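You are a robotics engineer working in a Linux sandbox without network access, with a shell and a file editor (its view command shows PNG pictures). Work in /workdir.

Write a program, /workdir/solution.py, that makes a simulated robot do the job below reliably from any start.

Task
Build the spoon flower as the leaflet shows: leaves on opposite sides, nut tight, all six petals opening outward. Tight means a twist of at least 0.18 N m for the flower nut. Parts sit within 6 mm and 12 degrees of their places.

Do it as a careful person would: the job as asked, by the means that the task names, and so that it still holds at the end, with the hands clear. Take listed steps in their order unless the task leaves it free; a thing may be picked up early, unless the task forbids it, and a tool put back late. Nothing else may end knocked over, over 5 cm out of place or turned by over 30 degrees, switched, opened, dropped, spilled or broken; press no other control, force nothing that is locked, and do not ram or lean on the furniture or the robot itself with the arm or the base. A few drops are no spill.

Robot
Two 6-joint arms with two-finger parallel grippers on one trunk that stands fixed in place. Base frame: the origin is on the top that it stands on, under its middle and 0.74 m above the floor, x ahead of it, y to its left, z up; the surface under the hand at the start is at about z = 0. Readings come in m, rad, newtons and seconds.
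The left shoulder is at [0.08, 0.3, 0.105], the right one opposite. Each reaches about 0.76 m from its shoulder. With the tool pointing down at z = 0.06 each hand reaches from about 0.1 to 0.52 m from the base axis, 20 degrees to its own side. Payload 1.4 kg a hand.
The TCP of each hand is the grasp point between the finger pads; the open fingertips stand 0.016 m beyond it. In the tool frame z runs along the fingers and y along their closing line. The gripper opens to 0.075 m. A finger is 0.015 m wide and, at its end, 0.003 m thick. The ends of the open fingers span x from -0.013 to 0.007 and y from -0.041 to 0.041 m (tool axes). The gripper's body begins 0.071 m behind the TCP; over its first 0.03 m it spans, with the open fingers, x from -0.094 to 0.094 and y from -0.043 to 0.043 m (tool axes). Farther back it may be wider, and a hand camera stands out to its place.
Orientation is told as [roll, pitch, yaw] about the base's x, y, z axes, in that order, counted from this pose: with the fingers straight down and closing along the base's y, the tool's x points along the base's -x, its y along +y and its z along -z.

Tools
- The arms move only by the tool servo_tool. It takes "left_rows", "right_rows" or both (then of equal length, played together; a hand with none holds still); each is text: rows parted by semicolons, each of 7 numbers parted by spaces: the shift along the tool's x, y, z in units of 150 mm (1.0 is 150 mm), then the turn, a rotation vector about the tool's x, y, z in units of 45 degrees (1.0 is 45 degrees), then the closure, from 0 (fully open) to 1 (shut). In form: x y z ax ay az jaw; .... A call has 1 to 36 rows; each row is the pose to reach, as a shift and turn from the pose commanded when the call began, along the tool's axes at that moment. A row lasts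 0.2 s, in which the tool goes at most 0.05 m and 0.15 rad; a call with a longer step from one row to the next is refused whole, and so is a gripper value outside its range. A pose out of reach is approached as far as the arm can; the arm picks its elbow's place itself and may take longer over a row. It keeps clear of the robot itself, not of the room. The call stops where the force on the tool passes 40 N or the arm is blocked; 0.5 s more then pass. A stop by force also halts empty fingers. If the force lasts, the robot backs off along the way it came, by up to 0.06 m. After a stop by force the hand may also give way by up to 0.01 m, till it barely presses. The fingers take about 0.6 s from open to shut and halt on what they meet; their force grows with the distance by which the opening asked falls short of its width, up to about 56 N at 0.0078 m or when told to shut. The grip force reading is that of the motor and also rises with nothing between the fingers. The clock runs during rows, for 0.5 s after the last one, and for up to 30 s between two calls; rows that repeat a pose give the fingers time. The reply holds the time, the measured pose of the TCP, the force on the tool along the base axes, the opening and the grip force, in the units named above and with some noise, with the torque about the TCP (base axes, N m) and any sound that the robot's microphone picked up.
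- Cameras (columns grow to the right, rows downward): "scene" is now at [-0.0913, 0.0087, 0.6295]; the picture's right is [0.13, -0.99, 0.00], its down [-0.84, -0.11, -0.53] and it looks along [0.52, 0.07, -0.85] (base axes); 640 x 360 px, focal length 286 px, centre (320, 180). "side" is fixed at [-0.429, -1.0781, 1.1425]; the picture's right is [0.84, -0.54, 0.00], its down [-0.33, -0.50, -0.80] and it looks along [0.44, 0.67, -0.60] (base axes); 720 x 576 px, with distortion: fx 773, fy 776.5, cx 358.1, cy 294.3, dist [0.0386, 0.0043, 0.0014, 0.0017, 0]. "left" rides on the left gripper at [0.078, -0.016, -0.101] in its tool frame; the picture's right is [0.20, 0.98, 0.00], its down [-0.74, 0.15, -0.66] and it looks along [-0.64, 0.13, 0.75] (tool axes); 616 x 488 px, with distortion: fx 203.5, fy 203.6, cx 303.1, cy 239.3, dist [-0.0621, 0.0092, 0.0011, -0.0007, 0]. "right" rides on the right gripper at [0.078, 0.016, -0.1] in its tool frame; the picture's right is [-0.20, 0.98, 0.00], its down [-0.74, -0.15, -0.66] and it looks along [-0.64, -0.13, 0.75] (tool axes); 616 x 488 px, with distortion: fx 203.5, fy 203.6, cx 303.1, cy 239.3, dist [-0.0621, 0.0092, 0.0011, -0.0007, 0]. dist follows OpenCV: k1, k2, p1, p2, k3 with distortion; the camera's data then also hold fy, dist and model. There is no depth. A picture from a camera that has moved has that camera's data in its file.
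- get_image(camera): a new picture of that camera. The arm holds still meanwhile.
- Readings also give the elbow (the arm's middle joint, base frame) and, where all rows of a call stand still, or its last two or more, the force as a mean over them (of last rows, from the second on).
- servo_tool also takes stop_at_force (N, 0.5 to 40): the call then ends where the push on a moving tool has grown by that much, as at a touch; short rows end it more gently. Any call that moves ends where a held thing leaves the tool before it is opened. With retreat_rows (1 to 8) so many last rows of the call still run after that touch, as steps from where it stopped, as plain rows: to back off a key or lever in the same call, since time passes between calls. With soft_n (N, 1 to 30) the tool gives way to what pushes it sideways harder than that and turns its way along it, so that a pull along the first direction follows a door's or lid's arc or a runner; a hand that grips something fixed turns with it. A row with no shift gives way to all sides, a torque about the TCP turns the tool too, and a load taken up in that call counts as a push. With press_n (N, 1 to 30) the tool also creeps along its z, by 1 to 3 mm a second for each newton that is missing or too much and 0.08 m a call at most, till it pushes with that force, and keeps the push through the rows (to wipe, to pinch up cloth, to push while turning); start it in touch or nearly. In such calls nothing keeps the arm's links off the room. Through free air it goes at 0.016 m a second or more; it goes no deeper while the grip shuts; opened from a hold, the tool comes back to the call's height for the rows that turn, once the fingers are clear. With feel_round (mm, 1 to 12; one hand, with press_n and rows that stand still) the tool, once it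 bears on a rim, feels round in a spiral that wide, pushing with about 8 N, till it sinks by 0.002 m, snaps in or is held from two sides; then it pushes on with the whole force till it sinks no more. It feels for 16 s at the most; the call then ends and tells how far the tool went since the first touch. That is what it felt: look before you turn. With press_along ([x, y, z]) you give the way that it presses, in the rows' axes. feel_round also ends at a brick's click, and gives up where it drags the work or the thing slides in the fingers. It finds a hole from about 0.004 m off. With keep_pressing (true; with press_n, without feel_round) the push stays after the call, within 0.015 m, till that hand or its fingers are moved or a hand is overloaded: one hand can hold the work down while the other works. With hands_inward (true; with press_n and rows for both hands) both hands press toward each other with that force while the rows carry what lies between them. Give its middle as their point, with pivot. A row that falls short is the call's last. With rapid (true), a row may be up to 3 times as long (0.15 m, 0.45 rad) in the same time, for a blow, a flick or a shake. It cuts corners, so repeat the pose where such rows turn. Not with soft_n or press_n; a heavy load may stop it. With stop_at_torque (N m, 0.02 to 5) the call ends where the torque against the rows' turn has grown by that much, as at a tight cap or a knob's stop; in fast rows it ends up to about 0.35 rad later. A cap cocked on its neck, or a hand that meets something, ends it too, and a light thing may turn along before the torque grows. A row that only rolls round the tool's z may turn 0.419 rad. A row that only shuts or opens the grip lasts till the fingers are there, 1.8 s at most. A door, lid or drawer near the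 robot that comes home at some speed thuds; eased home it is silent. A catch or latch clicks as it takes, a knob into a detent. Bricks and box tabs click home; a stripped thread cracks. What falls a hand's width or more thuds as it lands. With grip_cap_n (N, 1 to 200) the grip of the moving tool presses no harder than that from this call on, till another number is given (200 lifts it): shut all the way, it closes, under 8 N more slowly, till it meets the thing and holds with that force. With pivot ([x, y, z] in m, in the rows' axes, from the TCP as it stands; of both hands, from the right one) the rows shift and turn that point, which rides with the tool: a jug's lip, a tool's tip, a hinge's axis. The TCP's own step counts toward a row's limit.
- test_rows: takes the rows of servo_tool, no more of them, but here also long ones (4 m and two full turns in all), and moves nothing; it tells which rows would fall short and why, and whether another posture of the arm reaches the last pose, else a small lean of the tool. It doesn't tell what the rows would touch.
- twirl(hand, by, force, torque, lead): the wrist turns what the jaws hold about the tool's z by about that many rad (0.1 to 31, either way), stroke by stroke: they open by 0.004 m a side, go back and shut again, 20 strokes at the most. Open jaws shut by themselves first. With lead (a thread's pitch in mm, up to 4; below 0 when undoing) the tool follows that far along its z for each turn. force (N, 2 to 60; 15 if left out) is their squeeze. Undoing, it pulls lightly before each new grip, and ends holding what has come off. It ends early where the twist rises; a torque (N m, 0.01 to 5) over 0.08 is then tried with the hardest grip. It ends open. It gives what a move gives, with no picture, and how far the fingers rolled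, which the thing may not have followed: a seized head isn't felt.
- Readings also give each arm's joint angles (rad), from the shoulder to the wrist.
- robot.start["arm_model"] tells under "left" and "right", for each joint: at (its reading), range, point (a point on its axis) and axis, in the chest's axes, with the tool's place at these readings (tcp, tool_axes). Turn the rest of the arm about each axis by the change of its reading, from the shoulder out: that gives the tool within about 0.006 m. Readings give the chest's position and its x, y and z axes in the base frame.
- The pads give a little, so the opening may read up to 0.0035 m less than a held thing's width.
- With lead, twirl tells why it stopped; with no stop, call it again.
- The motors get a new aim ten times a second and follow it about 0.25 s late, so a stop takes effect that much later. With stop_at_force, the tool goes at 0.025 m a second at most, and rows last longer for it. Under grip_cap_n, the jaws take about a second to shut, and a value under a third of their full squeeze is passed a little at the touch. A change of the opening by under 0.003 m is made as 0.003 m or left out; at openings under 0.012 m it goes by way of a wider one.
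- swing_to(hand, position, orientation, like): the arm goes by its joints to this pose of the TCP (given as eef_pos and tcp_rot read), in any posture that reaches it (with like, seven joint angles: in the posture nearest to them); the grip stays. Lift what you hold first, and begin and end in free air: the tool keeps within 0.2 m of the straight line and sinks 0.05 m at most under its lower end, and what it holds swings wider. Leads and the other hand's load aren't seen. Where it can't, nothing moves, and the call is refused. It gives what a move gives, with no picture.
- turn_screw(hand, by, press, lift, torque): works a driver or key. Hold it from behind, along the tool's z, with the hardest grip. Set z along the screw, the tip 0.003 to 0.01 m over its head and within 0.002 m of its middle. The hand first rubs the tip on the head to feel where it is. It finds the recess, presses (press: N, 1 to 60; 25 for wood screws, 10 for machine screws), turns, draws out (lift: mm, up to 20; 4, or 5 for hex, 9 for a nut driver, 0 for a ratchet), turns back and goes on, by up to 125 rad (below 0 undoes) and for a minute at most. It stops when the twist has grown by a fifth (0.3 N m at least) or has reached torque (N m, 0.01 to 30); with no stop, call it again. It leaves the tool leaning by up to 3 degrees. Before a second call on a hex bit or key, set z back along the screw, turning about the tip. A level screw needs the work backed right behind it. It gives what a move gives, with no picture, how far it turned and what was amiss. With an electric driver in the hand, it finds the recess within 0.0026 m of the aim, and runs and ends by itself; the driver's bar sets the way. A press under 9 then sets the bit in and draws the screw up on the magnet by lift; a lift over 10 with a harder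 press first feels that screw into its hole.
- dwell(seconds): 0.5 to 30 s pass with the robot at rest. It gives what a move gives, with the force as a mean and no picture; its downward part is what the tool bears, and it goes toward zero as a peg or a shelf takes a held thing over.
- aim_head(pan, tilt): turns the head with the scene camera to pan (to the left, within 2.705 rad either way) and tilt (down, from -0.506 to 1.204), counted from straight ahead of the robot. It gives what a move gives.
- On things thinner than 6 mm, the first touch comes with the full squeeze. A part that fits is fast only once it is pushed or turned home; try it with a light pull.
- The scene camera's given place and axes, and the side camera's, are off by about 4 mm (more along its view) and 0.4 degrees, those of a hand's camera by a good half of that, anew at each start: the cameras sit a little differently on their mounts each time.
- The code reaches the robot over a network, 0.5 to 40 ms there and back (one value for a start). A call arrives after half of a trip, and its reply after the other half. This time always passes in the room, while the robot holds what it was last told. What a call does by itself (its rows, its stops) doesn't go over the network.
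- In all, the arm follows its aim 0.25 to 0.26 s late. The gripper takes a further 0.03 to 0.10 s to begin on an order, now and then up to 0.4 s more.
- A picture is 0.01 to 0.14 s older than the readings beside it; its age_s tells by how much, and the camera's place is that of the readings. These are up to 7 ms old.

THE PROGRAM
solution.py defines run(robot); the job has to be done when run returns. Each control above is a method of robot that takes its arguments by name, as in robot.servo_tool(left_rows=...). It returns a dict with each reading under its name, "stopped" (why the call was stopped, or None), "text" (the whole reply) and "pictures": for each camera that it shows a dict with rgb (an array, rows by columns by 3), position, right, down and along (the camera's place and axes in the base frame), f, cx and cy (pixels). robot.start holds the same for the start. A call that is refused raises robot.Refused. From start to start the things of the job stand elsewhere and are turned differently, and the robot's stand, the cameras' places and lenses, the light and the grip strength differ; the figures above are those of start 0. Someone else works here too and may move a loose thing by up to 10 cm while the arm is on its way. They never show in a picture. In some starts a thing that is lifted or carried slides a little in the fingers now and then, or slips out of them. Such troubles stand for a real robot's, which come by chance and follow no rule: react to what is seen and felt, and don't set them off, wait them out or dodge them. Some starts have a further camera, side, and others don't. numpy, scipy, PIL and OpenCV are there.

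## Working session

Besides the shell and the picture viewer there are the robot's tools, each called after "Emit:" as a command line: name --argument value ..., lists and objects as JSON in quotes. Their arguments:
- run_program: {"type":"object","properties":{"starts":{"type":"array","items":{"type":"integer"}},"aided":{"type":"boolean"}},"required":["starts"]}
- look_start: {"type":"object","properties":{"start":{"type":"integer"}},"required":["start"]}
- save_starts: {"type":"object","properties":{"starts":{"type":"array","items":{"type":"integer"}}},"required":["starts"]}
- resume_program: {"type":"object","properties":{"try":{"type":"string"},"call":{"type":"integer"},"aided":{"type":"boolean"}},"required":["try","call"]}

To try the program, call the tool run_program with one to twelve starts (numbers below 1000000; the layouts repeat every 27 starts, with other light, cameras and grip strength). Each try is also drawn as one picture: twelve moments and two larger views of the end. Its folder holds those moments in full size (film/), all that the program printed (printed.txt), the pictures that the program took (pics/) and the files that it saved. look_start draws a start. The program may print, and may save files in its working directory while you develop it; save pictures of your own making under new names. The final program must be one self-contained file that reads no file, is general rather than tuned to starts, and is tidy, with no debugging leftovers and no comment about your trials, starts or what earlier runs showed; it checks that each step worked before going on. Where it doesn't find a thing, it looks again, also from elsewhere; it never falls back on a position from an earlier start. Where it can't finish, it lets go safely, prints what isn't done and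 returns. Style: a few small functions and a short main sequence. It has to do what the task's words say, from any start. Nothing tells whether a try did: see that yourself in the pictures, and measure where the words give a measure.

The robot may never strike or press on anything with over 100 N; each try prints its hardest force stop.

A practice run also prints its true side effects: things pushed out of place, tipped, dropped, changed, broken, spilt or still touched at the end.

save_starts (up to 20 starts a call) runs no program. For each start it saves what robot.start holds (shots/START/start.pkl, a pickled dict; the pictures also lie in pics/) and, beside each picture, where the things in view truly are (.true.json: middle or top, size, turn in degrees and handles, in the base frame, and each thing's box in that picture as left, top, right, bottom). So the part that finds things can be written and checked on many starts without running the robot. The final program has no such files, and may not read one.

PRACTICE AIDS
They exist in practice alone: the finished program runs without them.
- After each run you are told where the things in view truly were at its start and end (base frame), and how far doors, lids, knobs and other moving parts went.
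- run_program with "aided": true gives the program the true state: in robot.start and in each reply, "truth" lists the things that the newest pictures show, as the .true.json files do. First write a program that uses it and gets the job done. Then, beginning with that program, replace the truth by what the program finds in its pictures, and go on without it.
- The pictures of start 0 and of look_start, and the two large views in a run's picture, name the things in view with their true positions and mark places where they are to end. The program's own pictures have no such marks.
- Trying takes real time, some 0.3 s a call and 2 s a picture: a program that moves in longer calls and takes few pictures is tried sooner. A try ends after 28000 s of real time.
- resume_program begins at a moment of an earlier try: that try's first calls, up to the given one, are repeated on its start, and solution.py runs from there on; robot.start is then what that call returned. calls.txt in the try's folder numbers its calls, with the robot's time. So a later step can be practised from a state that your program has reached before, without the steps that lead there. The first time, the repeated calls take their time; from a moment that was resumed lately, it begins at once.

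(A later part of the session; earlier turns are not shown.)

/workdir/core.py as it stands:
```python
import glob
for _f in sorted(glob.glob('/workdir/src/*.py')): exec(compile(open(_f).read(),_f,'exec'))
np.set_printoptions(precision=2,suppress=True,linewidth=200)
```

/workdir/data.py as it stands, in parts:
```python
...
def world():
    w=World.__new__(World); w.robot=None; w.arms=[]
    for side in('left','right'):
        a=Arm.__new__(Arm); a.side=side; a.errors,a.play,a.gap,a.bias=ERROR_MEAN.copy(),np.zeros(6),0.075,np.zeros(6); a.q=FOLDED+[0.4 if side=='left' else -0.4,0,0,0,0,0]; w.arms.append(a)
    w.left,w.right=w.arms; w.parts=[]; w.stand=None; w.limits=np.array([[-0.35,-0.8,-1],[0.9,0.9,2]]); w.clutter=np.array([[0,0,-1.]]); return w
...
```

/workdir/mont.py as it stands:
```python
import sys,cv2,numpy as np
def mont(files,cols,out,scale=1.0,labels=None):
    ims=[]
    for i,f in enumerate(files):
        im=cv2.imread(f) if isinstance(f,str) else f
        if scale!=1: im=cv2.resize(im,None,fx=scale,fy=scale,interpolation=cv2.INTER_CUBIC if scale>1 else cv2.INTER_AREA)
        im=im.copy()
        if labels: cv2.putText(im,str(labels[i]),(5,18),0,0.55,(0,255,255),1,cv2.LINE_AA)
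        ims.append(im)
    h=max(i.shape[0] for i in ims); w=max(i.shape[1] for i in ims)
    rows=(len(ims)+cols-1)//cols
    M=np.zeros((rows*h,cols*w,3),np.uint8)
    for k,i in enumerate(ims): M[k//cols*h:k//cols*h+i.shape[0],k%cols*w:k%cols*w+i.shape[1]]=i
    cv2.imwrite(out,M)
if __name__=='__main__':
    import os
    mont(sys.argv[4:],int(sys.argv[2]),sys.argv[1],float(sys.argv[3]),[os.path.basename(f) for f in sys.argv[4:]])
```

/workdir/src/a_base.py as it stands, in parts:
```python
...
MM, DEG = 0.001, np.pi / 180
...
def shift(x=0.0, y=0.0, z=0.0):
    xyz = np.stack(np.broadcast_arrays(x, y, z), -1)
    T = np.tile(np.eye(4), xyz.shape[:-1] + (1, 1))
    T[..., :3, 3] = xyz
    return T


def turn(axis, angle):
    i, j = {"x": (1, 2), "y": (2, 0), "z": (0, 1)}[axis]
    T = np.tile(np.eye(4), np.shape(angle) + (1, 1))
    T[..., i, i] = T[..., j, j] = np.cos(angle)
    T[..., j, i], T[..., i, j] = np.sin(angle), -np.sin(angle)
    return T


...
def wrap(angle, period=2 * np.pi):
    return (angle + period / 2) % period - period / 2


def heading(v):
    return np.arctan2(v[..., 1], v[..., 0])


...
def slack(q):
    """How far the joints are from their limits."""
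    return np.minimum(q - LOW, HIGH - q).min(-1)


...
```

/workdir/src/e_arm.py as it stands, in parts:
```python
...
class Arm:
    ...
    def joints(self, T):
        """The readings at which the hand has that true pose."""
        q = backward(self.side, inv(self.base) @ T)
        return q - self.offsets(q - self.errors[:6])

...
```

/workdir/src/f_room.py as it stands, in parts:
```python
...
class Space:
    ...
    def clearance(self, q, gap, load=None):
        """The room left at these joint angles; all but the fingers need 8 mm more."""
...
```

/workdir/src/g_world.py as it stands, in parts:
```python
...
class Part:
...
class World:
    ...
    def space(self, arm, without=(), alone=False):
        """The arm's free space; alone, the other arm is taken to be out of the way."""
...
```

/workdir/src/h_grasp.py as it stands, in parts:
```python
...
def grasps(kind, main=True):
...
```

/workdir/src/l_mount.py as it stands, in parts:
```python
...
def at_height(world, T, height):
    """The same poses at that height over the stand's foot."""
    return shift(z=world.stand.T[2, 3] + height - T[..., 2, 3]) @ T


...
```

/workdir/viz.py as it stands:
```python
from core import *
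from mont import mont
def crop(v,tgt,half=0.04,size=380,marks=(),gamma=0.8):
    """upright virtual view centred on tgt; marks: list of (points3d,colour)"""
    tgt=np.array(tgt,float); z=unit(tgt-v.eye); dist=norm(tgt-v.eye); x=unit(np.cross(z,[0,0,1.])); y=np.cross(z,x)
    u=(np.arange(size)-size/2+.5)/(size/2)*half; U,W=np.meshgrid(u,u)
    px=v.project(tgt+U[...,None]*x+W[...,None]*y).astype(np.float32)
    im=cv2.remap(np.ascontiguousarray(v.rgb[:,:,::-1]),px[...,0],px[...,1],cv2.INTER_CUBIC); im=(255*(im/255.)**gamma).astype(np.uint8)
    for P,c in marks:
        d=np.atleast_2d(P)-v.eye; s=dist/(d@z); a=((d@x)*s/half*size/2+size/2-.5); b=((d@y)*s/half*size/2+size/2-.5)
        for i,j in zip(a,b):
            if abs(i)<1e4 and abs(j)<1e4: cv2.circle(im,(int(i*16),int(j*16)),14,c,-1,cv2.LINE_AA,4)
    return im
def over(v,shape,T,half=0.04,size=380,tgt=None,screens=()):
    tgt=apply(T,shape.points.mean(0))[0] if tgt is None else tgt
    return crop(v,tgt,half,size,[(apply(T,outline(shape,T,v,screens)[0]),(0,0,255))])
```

```bash
cd /workdir; cat > t3.py <<'E'
from data import *
import sys
w=world(); arm=w.left; c=grasps('leaf')
yaw=heading(c.poses[:,:3,1])/DEG-90; tilt=np.arccos(-c.poses[:,2,2].clip(-1,1))/DEG
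for x,y in [(0.31,0.3),(0.31,0.25),(0.31,0.35),(0.33,0.3),(0.35,0.3)]:
    w.built={}; w.stand=Part('stand',shift(x,y)@turn('z',-np.pi/2)); w.parts=[w.stand]; w.end=y+0.305; w.limits[1,1]=w.end+0.045
    sp=w.space(arm,alone=True)
    for step in 1,3:
        seat=w.seat(step); out=[]
        st=[at_height(w,seat,0.145)@c.poses, at_height(w,seat,0.201)@c.poses, at_height(w,seat,0.145)@c.poses@BACK]
        S=np.array([slack(arm.joints(p)) for p in st])/DEG; C=np.array([sp.clearance(arm.joints(p),0.03) for p in st])/MM
        i=np.argsort(-np.minimum(S.min(0)/2,C.min(0)))[:3]
        for k in i: print((x,y),step,round(wrap(yaw[k],360)),round(tilt[k]),S[:,k],C[:,k],arm.joints(st[1][k])/DEG)
E
OMP_NUM_THREADS=1 python3 t3.py; grep -h "flower stand" -r runs/*/*.txt | head -3; ls runs/039*
```

```text
(0.31, 0.3) 1 150 45 [15.53  3.16  3.86] [10.95 17.83 17.34] [-21.28 -11.07  97.63  84.78 -44.32 -77.82]
(0.31, 0.3) 1 30 45 [15.53  3.16  3.86] [10.95 17.83 17.18] [ 21.28 -11.07  97.63  84.78  44.32  77.82]
(0.31, 0.3) 1 30 40 [15.51  3.11  4.86] [10.94 17.84 15.54] [ 17.71 -10.46  95.44  84.84  38.9   74.18]
(0.31, 0.3) 3 -150 45 [15.53  3.16  3.86] [10.95 17.83 17.18] [ 21.28 -11.07  97.63  84.78  44.32  77.82]
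(0.31, 0.3) 3 -30 45 [15.53  3.16  3.86] [10.95 17.83 17.34] [-21.28 -11.07  97.63  84.78 -44.32 -77.82]
(0.31, 0.3) 3 -30 40 [15.51  3.11  4.86] [10.94 17.84 15.8 ] [-17.71 -10.46  95.44  84.84 -38.9  -74.18]
(0.31, 0.25) 1 30 50 [27.79 15.7  14.6 ] [10.94 17.85 18.99] [ 11.92 -18.47 105.87  72.25  46.86  63.16]
(0.31, 0.25) 1 30 45 [26.19 14.07 14.55] [10.95 17.83 17.18] [  8.42 -16.95 102.8   73.88  41.25  60.83]
(0.31, 0.25) 1 30 50 [27.24 15.16 14.06] [10.94 19.7  19.  ] [ 11.92 -18.31 105.18  72.79  46.86  63.16]
(0.31, 0.25) 3 -150 50 [27.79 15.7  14.6 ] [10.94 17.85 18.99] [ 11.92 -18.47 105.87  72.25  46.86  63.16]
(0.31, 0.25) 3 -150 45 [26.19 14.07 14.55] [10.95 17.83 17.18] [  8.42 -16.95 102.8   73.88  41.25  60.83]
(0.31, 0.25) 3 -150 50 [27.24 15.16 14.06] [10.94 19.7  19.  ] [ 11.92 -18.31 105.18  72.79  46.86  63.16]
(0.31, 0.35) 1 150 50 [27.79 15.7  14.6 ] [10.94 17.85 19.07] [-11.92 -18.47 105.87  72.25 -46.86 -63.16]
(0.31, 0.35) 1 150 45 [26.19 14.07 14.55] [10.95 17.83 17.35] [ -8.42 -16.95 102.8   73.88 -41.25 -60.83]
(0.31, 0.35) 1 150 50 [27.24 15.16 14.06] [10.94 19.7  19.07] [-11.92 -18.31 105.18  72.79 -46.86 -63.16]
(0.31, 0.35) 3 -30 50 [27.79 15.7  14.6 ] [10.94 17.85 19.07] [-11.92 -18.47 105.87  72.25 -46.86 -63.16]
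(0.31, 0.35) 3 -30 45 [26.19 14.07 14.55] [10.95 17.83 17.35] [ -8.42 -16.95 102.8   73.88 -41.25 -60.83]
(0.31, 0.35) 3 -30 50 [27.24 15.16 14.06] [10.94 19.7  19.07] [-11.92 -18.31 105.18  72.79 -46.86 -63.16]
(0.33, 0.3) 1 150 50 [18.22  5.73  5.69] [10.94 17.86 19.06] [-22.74  -8.1   97.25  82.22 -49.45 -78.85]
(0.33, 0.3) 1 30 50 [18.22  5.73  5.69] [10.94 17.86 18.99] [22.74 -8.1  97.25 82.22 49.45 78.85]
(0.33, 0.3) 1 30 45 [18.08  5.56  6.75] [10.94 17.83 17.18] [19.56 -7.64 94.91 82.39 44.06 75.45]
(0.33, 0.3) 3 -150 50 [18.22  5.73  5.69] [10.94 17.86 18.99] [22.74 -8.1  97.25 82.22 49.45 78.85]
(0.33, 0.3) 3 -30 50 [18.22  5.73  5.69] [10.94 17.86 19.06] [-22.74  -8.1   97.25  82.22 -49.45 -78.85]
(0.33, 0.3) 3 -30 45 [18.08  5.56  6.75] [10.94 17.83 17.34] [-19.56  -7.64  94.91  82.39 -44.06 -75.45]
(0.35, 0.3) 1 150 50 [20.86  8.25  8.71] [10.94 17.86 19.06] [-21.02  -4.75  94.41  79.7  -49.19 -76.26]
(0.35, 0.3) 1 30 50 [20.86  8.25  8.71] [10.94 17.86 19.  ] [21.02 -4.75 94.41 79.7  49.19 76.26]
(0.35, 0.3) 1 150 50 [20.3   7.68  8.15] [10.94 19.71 19.07] [-21.01  -4.62  93.71  80.27 -49.19 -76.25]
(0.35, 0.3) 3 -150 50 [20.86  8.25  8.71] [10.94 17.86 19.  ] [21.02 -4.75 94.41 79.7  49.19 76.26]
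(0.35, 0.3) 3 -30 50 [20.86  8.25  8.71] [10.94 17.86 19.06] [-21.02  -4.75  94.41  79.7  -49.19 -76.26]
(0.35, 0.3) 3 -30 50 [20.3   7.68  8.15] [10.94 19.71 19.07] [-21.01  -4.62  93.71  80.27 -49.19 -76.25]
 flower stand [0.36, 0.095, 0.095] -90.0 0
runs/039_start17:
calls.txt
film
film.png
log.txt
pics
printed.txt
solution.py
survey0.pkl
view0.pkl
view1.pkl
view10.pkl
view11.pkl
view12.pkl
view13.pkl
view14.pkl
view15.pkl
view16.pkl
view17.pkl
view18.pkl
view19.pkl
view2.pkl
view20.pkl
view21.pkl
view22.pkl
view23.pkl
view24.pkl
view25.pkl
view26.pkl
view27.pkl
view28.pkl
view29.pkl
view3.pkl
view30.pkl
view31.pkl
view32.pkl
view33.pkl
view34.pkl
view35.pkl
view36.pkl
view37.pkl
view38.pkl
view4.pkl
view5.pkl
view6.pkl
view7.pkl
view8.pkl
view9.pkl

runs/039_start3:
calls.txt
film
film.png
log.txt
pics
printed.txt
solution.py
survey0.pkl
view0.pkl
view1.pkl
view10.pkl
view11.pkl
view12.pkl
view13.pkl
view14.pkl
view15.pkl
view16.pkl
view17.pkl
view18.pkl
view19.pkl
view2.pkl
view20.pkl
view21.pkl
view22.pkl
view23.pkl
view24.pkl
view25.pkl
view26.pkl
view27.pkl
view28.pkl
view29.pkl
view3.pkl
view30.pkl
view31.pkl
view32.pkl
view33.pkl
view34.pkl
view35.pkl
view36.pkl
view37.pkl
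view38.pkl
view4.pkl
view5.pkl
view6.pkl
view7.pkl
view8.pkl
view9.pkl

runs/039_start5:
calls.txt
film
film.png
log.txt
pics
printed.txt
solution.py
survey0.pkl
view0.pkl
view1.pkl
view10.pkl
view11.pkl
view12.pkl
view13.pkl
view14.pkl
view15.pkl
view16.pkl
view17.pkl
view18.pkl
view19.pkl
view2.pkl
view20.pkl
view21.pkl
view22.pkl
view23.pkl
view24.pkl
view25.pkl
view26.pkl
view27.pkl
view28.pkl
view29.pkl
view3.pkl
view30.pkl
view31.pkl
view32.pkl
view33.pkl
view34.pkl
view35.pkl
view36.pkl
view37.pkl
view38.pkl
view39.pkl
view4.pkl
view40.pkl
view41.pkl
view42.pkl
view43.pkl
view44.pkl
view45.pkl
view46.pkl
view47.pkl
view48.pkl
view49.pkl
view5.pkl
view50.pkl
view51.pkl
view52.pkl
view6.pkl
view7.pkl
view8.pkl
view9.pkl

runs/039_start6:
calls.txt
film
film.png
log.txt
pics
printed.txt
solution.py
view0.pkl
view1.pkl
view10.pkl
view11.pkl
view12.pkl
view13.pkl
view14.pkl
view15.pkl
view16.pkl
view17.pkl
view18.pkl
view19.pkl
view2.pkl
view20.pkl
view21.pkl
view22.pkl
view3.pkl
view4.pkl
view5.pkl
view6.pkl
view7.pkl
view8.pkl
view9.pkl
```

```bash
cd /workdir; cat mock.py mock3.py; tail -5 runs/039_start17/log.txt; tail -3 runs/039_start6/printed.txt; tail -4 runs/039_start6/calls.txt | cut -c1-400; cat xlib.py | head -60
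```

```text
"""dry run: python3 mock.py START  (kinematics only, pictures are stale)"""
import sys,pickle,numpy as np,runpy,time
from scipy.spatial.transform import Rotation as Rot
from truth import things
import core
class Mock:
    class Refused(Exception): pass
    def __init__(s,n):
        s.start=pickle.load(open(f'/workdir/shots/{n}/start.pkl','rb')); s.truth=things(n); s.T={}; s.gap={'left':.075,'right':.075}; s.calls=0; s.t=0
        for h in s.gap:
            T=core.shift(*s.start[h+'_eef_pos']); T[:3,:3]=Rot.from_euler('xyz',s.start[h+'_tcp_rot']).as_matrix(); s.T[h]=T@core.DOWN
    def reply(s):
        r={'stopped':None,'text':'','time_s':s.t}; s.calls+=1
        for h,T in s.T.items(): r.update({h+'_eef_pos':T[:3,3].tolist(),h+'_tcp_rot':Rot.from_matrix((T@core.DOWN)[:3,:3]).as_euler('xyz').tolist(),h+'_finger_gap':s.gap[h],h+'_finger_force':0,h+'_contact_force':[0,0,0],h+'_wrist_torque':[0,0,0]})
        return r
    def swing_to(s,**k): return s.reply()
    def dwell(s,**k): return s.reply()
    def aim_head(s,**k): return s.reply()
    def servo_tool(s,rapid=False,**k):
        for h in s.T:
            if h+'_rows' in k:
                R=np.array([r.split() for r in k[h+'_rows'].split(';')],float); assert len(R)<=36; P=[s.T[h]]+[s.T[h]@core.twist(r[:6]*np.repeat([.15,np.pi/4],3)) for r in R]
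                for a,b in zip(P,P[1:]):
                    d=core.untwist(np.linalg.inv(a)@b); assert np.linalg.norm(d[:3])<.05*(1+2*rapid) and np.linalg.norm(d[3:])<.15*(1+2*rapid),d
                    if core.slack(core.backward(h,b))<0: print('mock: beyond limits',core.backward(h,b)/core.DEG)
                s.T[h]=P[-1]; s.gap[h]=max(0.075*(1-R[-1,6]),0.05 if R[-1,6]==1 else 0); s.t+=.2*len(R)+.5
        return s.reply()
    def get_image(s,camera):
        p=dict(s.start['pictures'][camera])
        if camera in s.T:
            C=s.T[camera]@core.MOUNT[camera]; p.update(position=C[:3,3],right=C[:3,0],down=C[:3,1],along=C[:3,2])
        return {'pictures':{camera:p},'truth':s.truth}
if __name__=='__main__':
    m=Mock(int(sys.argv[1])); t=time.time(); runpy.run_path('/workdir/solution.py')['run'](m); print('calls',m.calls,'sim',m.t,'real',time.time()-t)
"""dry run of survey with recorded tour views"""
import sys,runpy,os,time; sys.path.insert(0,'/workdir')
from mock import Mock
import pickle,glob,cv2
s=int(sys.argv[1]); m=Mock(s); G=runpy.run_path('/workdir/solution.py'); G=G['run'].__globals__
rec,truth,end=pickle.load(open(sorted(glob.glob(f'/workdir/runs/*_start{s}/survey.pkl'))[-1],'rb'))
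def tour(w):
    V=[]; w.park(w.left); w.park(w.right)
    for p,a,b in rec[1:]:
        arm=getattr(w,a[0]); arm.play,arm.gap=a[1:]; V.append(G['View'](dict(p,rgb=cv2.imdecode(p['rgb'],1)),arm,b))
    return V
G['tour']=tour; G['bench_end']=lambda v:end; m.truth=truth; G['run'](m)
  204 c122 v35 found sleeve [0.78 0.72 0.5 ] 26
  205 c122 v35 found disc [0.74] 1
  210 c122 v35 found nut [0.82] 6
  229 c135 v39 closer [0.36 0.05 0.15] [(35, 'l', 0.09), (36, 'l', 0.1), (37, 'r', 0.11), (38, 'r', 0.11)] 18
  237 c135 v39 survey yaw -124 ho55/2/2 pe67/2/-0 pe67/3/2 pe66/1/1 pe66/1/0 pe60/1/-0 pe61/2/1 le75/1/-1 le68/1/-0 sl78/2/-0 sl72/2/0 sl50/2/2 di74/1/1 nu82/1/1
  File "solution.py", line 547, in send
    raise Failed(f"the {self.side} arm stopped: {reason}")
<run_path>.Failed: the left arm stopped: out of reach
63 100.8 s servo_tool
64 100.8 s get_image
65 102.5 s servo_tool
66 103.2 s swing_to
import sys,pickle,os,time; sys.path.insert(0,'/workdir')
from viz import over,crop
from mont import mont
np.set_printoptions(precision=2,suppress=True,linewidth=200)
NAME={'stem sleeve':'sleeve','spoon leaf':'leaf','petal holder':'holder','centre disc':'disc','flower nut':'nut','spoon petal':'petal'}
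U6=np.array([MM]*3+[DEG]*3); IMS=[];LAB=[];VIEW=[]
def truth_pose(t):
    k=NAME[t['name']]; return k,shift(*t['centre'])@turn('z',t['yaw']*DEG)@turn('y',t['tilt']*DEG)@shift(*-SHAPES[k].middle)
def snap(a,tgt,label='',half=0.045,shapes=()):
    v=a.look(); VIEW[:]=[v]; IMS.append(crop(v,tgt,half,300,[(apply(T,outline(SHAPES[k],T,v)[0]),(0,0,255)) for k,T in shapes])); LAB.append(label); return v
def tell(w,k,p,label=''):
    tr=w.robot.get_image(camera='scene')['truth']; t=min([t for t in tr if NAME.get(t['name'],t['name'])==k],key=lambda t:norm(np.array(t['centre'][:len(p)])-p)); print(label,k,t['centre'],t['yaw'],t['tilt']); return t
def setup(robot):
    w=World(robot); err,W,P=pickle.load(open('/workdir/err25.pkl','rb'))
    for a in w.arms: a.errors=err[a.side]; a.base=W
    w.clutter=np.vstack([P[(P[:,2]>0.05)&((P[:,0]>0.53)|(P[:,1]<-0.33))]]+[shift(*c)[:3,3]+np.mgrid[-a:a:.004,-b:b:.004,.005:.011:.005].reshape(3,-1).T for c,a,b in(((.37,.28,0),.135,.075),((.363,-.072,0),.14,.085))])
    w.clutter=np.vstack([w.clutter,np.mgrid[.3:.46:.008,-.62:-.335:.008,0:.05:.008].reshape(3,-1).T])
    w.limits=np.array([[-0.35,-0.8,-1],[0.8,0.49,2]])
    w.stand=Part('stand',shift(0.36,0.095,0)@turn('z',-np.pi/2)); w.stand.built=True
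    w.parts=[w.stand]+[Part(*truth_pose(t)) for t in robot.get_image(camera='scene')['truth'] if t['name'] in NAME]
    for p in w.parts: p.built=norm(p.middle[:2]-[0.36,0.095])<0.05
    print(len(w.parts),'parts'); return w
def take(w,a,part,g,force=30):
    G=part.T@g; U=shift(z=LIFT)@G; a.grip(WIDTH[part.kind]+SPARE); w.move(a,U); a.settle(U,1.5*MM); N=shift(z=0.008)@G; a.glide(U,N,0.004); a.settle(N,1.5*MM,5); a.glide(N,G)
    if norm((a.pose-G)[:3,3])>2*MM: a.settle(G,2*MM,4)
    miss=(inv(G)@a.pose)[:3,3]/MM; a.grip(0,force); print(' take',a.side,part.kind,'gap',a.gap,'miss',miss,'tilt',round(np.arccos(-g[2,2])/DEG))
    part.arm,part.hold=a,inv(a.pose)@part.T; part.hold=shift(y=-apply(part.hold,apply(g@PAD,[0,0,0]))[0,1])@part.hold; a.glide(G,shift(z=0.04)@G,0.008)
    v=a.look(); T,sc=fit(part.shape,a.pose@part.hold,[v],[1.5*MM]*3+[3*DEG]*3,(6,4,3,2,2,1.5)); print('  in hand',untwist(inv(a.pose@part.hold)@T)/U6,round(sc,2))
    if a.gap<WIDTH[part.kind]-4*MM: raise Failed('missed')
def put(w,a,part,place):
    G=shift(z=MM)@place@inv(part.hold); U=shift(z=LIFT)@G; w.move(a,U); a.glide(U,G); a.grip(WIDTH[part.kind]+SPARE); part.arm=None; part.T=place; a.glide(G,U,0.008)
def fetch(w,part,wanted,merit):
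    for i in range(3):
        room=room_to_pick(w.space(w.left,[part],True),part.T@wanted,WIDTH[part.kind])
        if room.max()>0.5*MM: return take(w,w.left,part,wanted[(np.minimum(room,4*MM)/MM+merit-99*(room<0.5*MM)).argmax()])
        t=time.time(); a,g,place=better_place(w,part,wanted); print('stage',place[:2,3],time.time()-t); take(w,a,part,g); put(w,a,part,place)
PECKS=[(0,0)]+[p[:2] for p in ring(1.7,0,6)]+[p[:2] for p in ring(3.2,0,12)]
def peck(L,A,depth,pecks=PECKS):
    for p in pecks:
        top=shift(*np.array(p)*MM)@A; L.settle(top,tries=1); z=L.pose[2,3]; low=shift(z=-depth)@top; L.glide(top,low,0.0015); lag=depth-(z-L.pose[2,3]); print('   peck',np.round(p,1),'lag',round(lag/MM,1),(L.pose-low)[:2,3]/MM)
        if lag<2.5*MM: top[:2,3]=L.pose[:2,3]; return top
        L.glide(low,top,0.004)
    raise Failed('peck')
def lower(L,A,steps,stop=0.004,z0=0):
    B=B0=shift(z=-z0)@A
    for dz in steps:
        B=shift(z=-dz)@A; L.glide(B0,B,0.0015); B0=B; print('  ',dz,(L.pose-B)[:3,3]/MM,L.reply['left_contact_force'])
        if (L.pose-B)[2,3]>stop: break
    return B
def thread(w,part,yaws,prefer,depths,let=True):
    L=w.left; g=grasps(part.kind); P=shift(0.36,0.095,0.194)@turn('z',np.array(yaws)*DEG); q=L.joints(P[:,None]@g)
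    tilt=np.arccos(-g[:,2,2])/DEG; sl=np.minimum(slack(q),slack(L.joints(shift(z=0.012)@P[:,None]@g)))/DEG
    sc=np.minimum(sl,8)-abs(tilt-prefer)*0.1-abs(q[...,4])/DEG*0.02; ok=sl.max(0)>4
    fetch(w,part,g[ok],sc.max(0)[ok]); q=L.joints(P@inv(part.hold)); P=P[(np.minimum(slack(q)/DEG,8)-abs(q[...,4])/DEG*0.02).argmax()]
    A=P@inv(part.hold); w.move(L,shift(z=0.012)@A); L.settle(A); snap(L,P[:3,3],part.kind,shapes=[(part.kind,L.pose@part.hold),('stand',w.stand.T)])
    A=peck(L,A,depths[0]); B=lower(L,A,depths[1:],z0=depths[0]); snap(L,L.pose[:3,3],'low',0.06)
    if let:
        L.grip(WIDTH[part.kind]+SPARE); part.arm=None; w.robot.dwell(seconds=0.5); part.T=truth_pose(tell(w,part.kind,(L.pose@part.hold)[:3,3]-[0,0,0.005]))[1]; part.built=True; L.glide(B,B@shift(z=-0.045),0.01)
    return B
def loose(w,k): return [p for p in w.parts if p.kind==k and not p.built]
```

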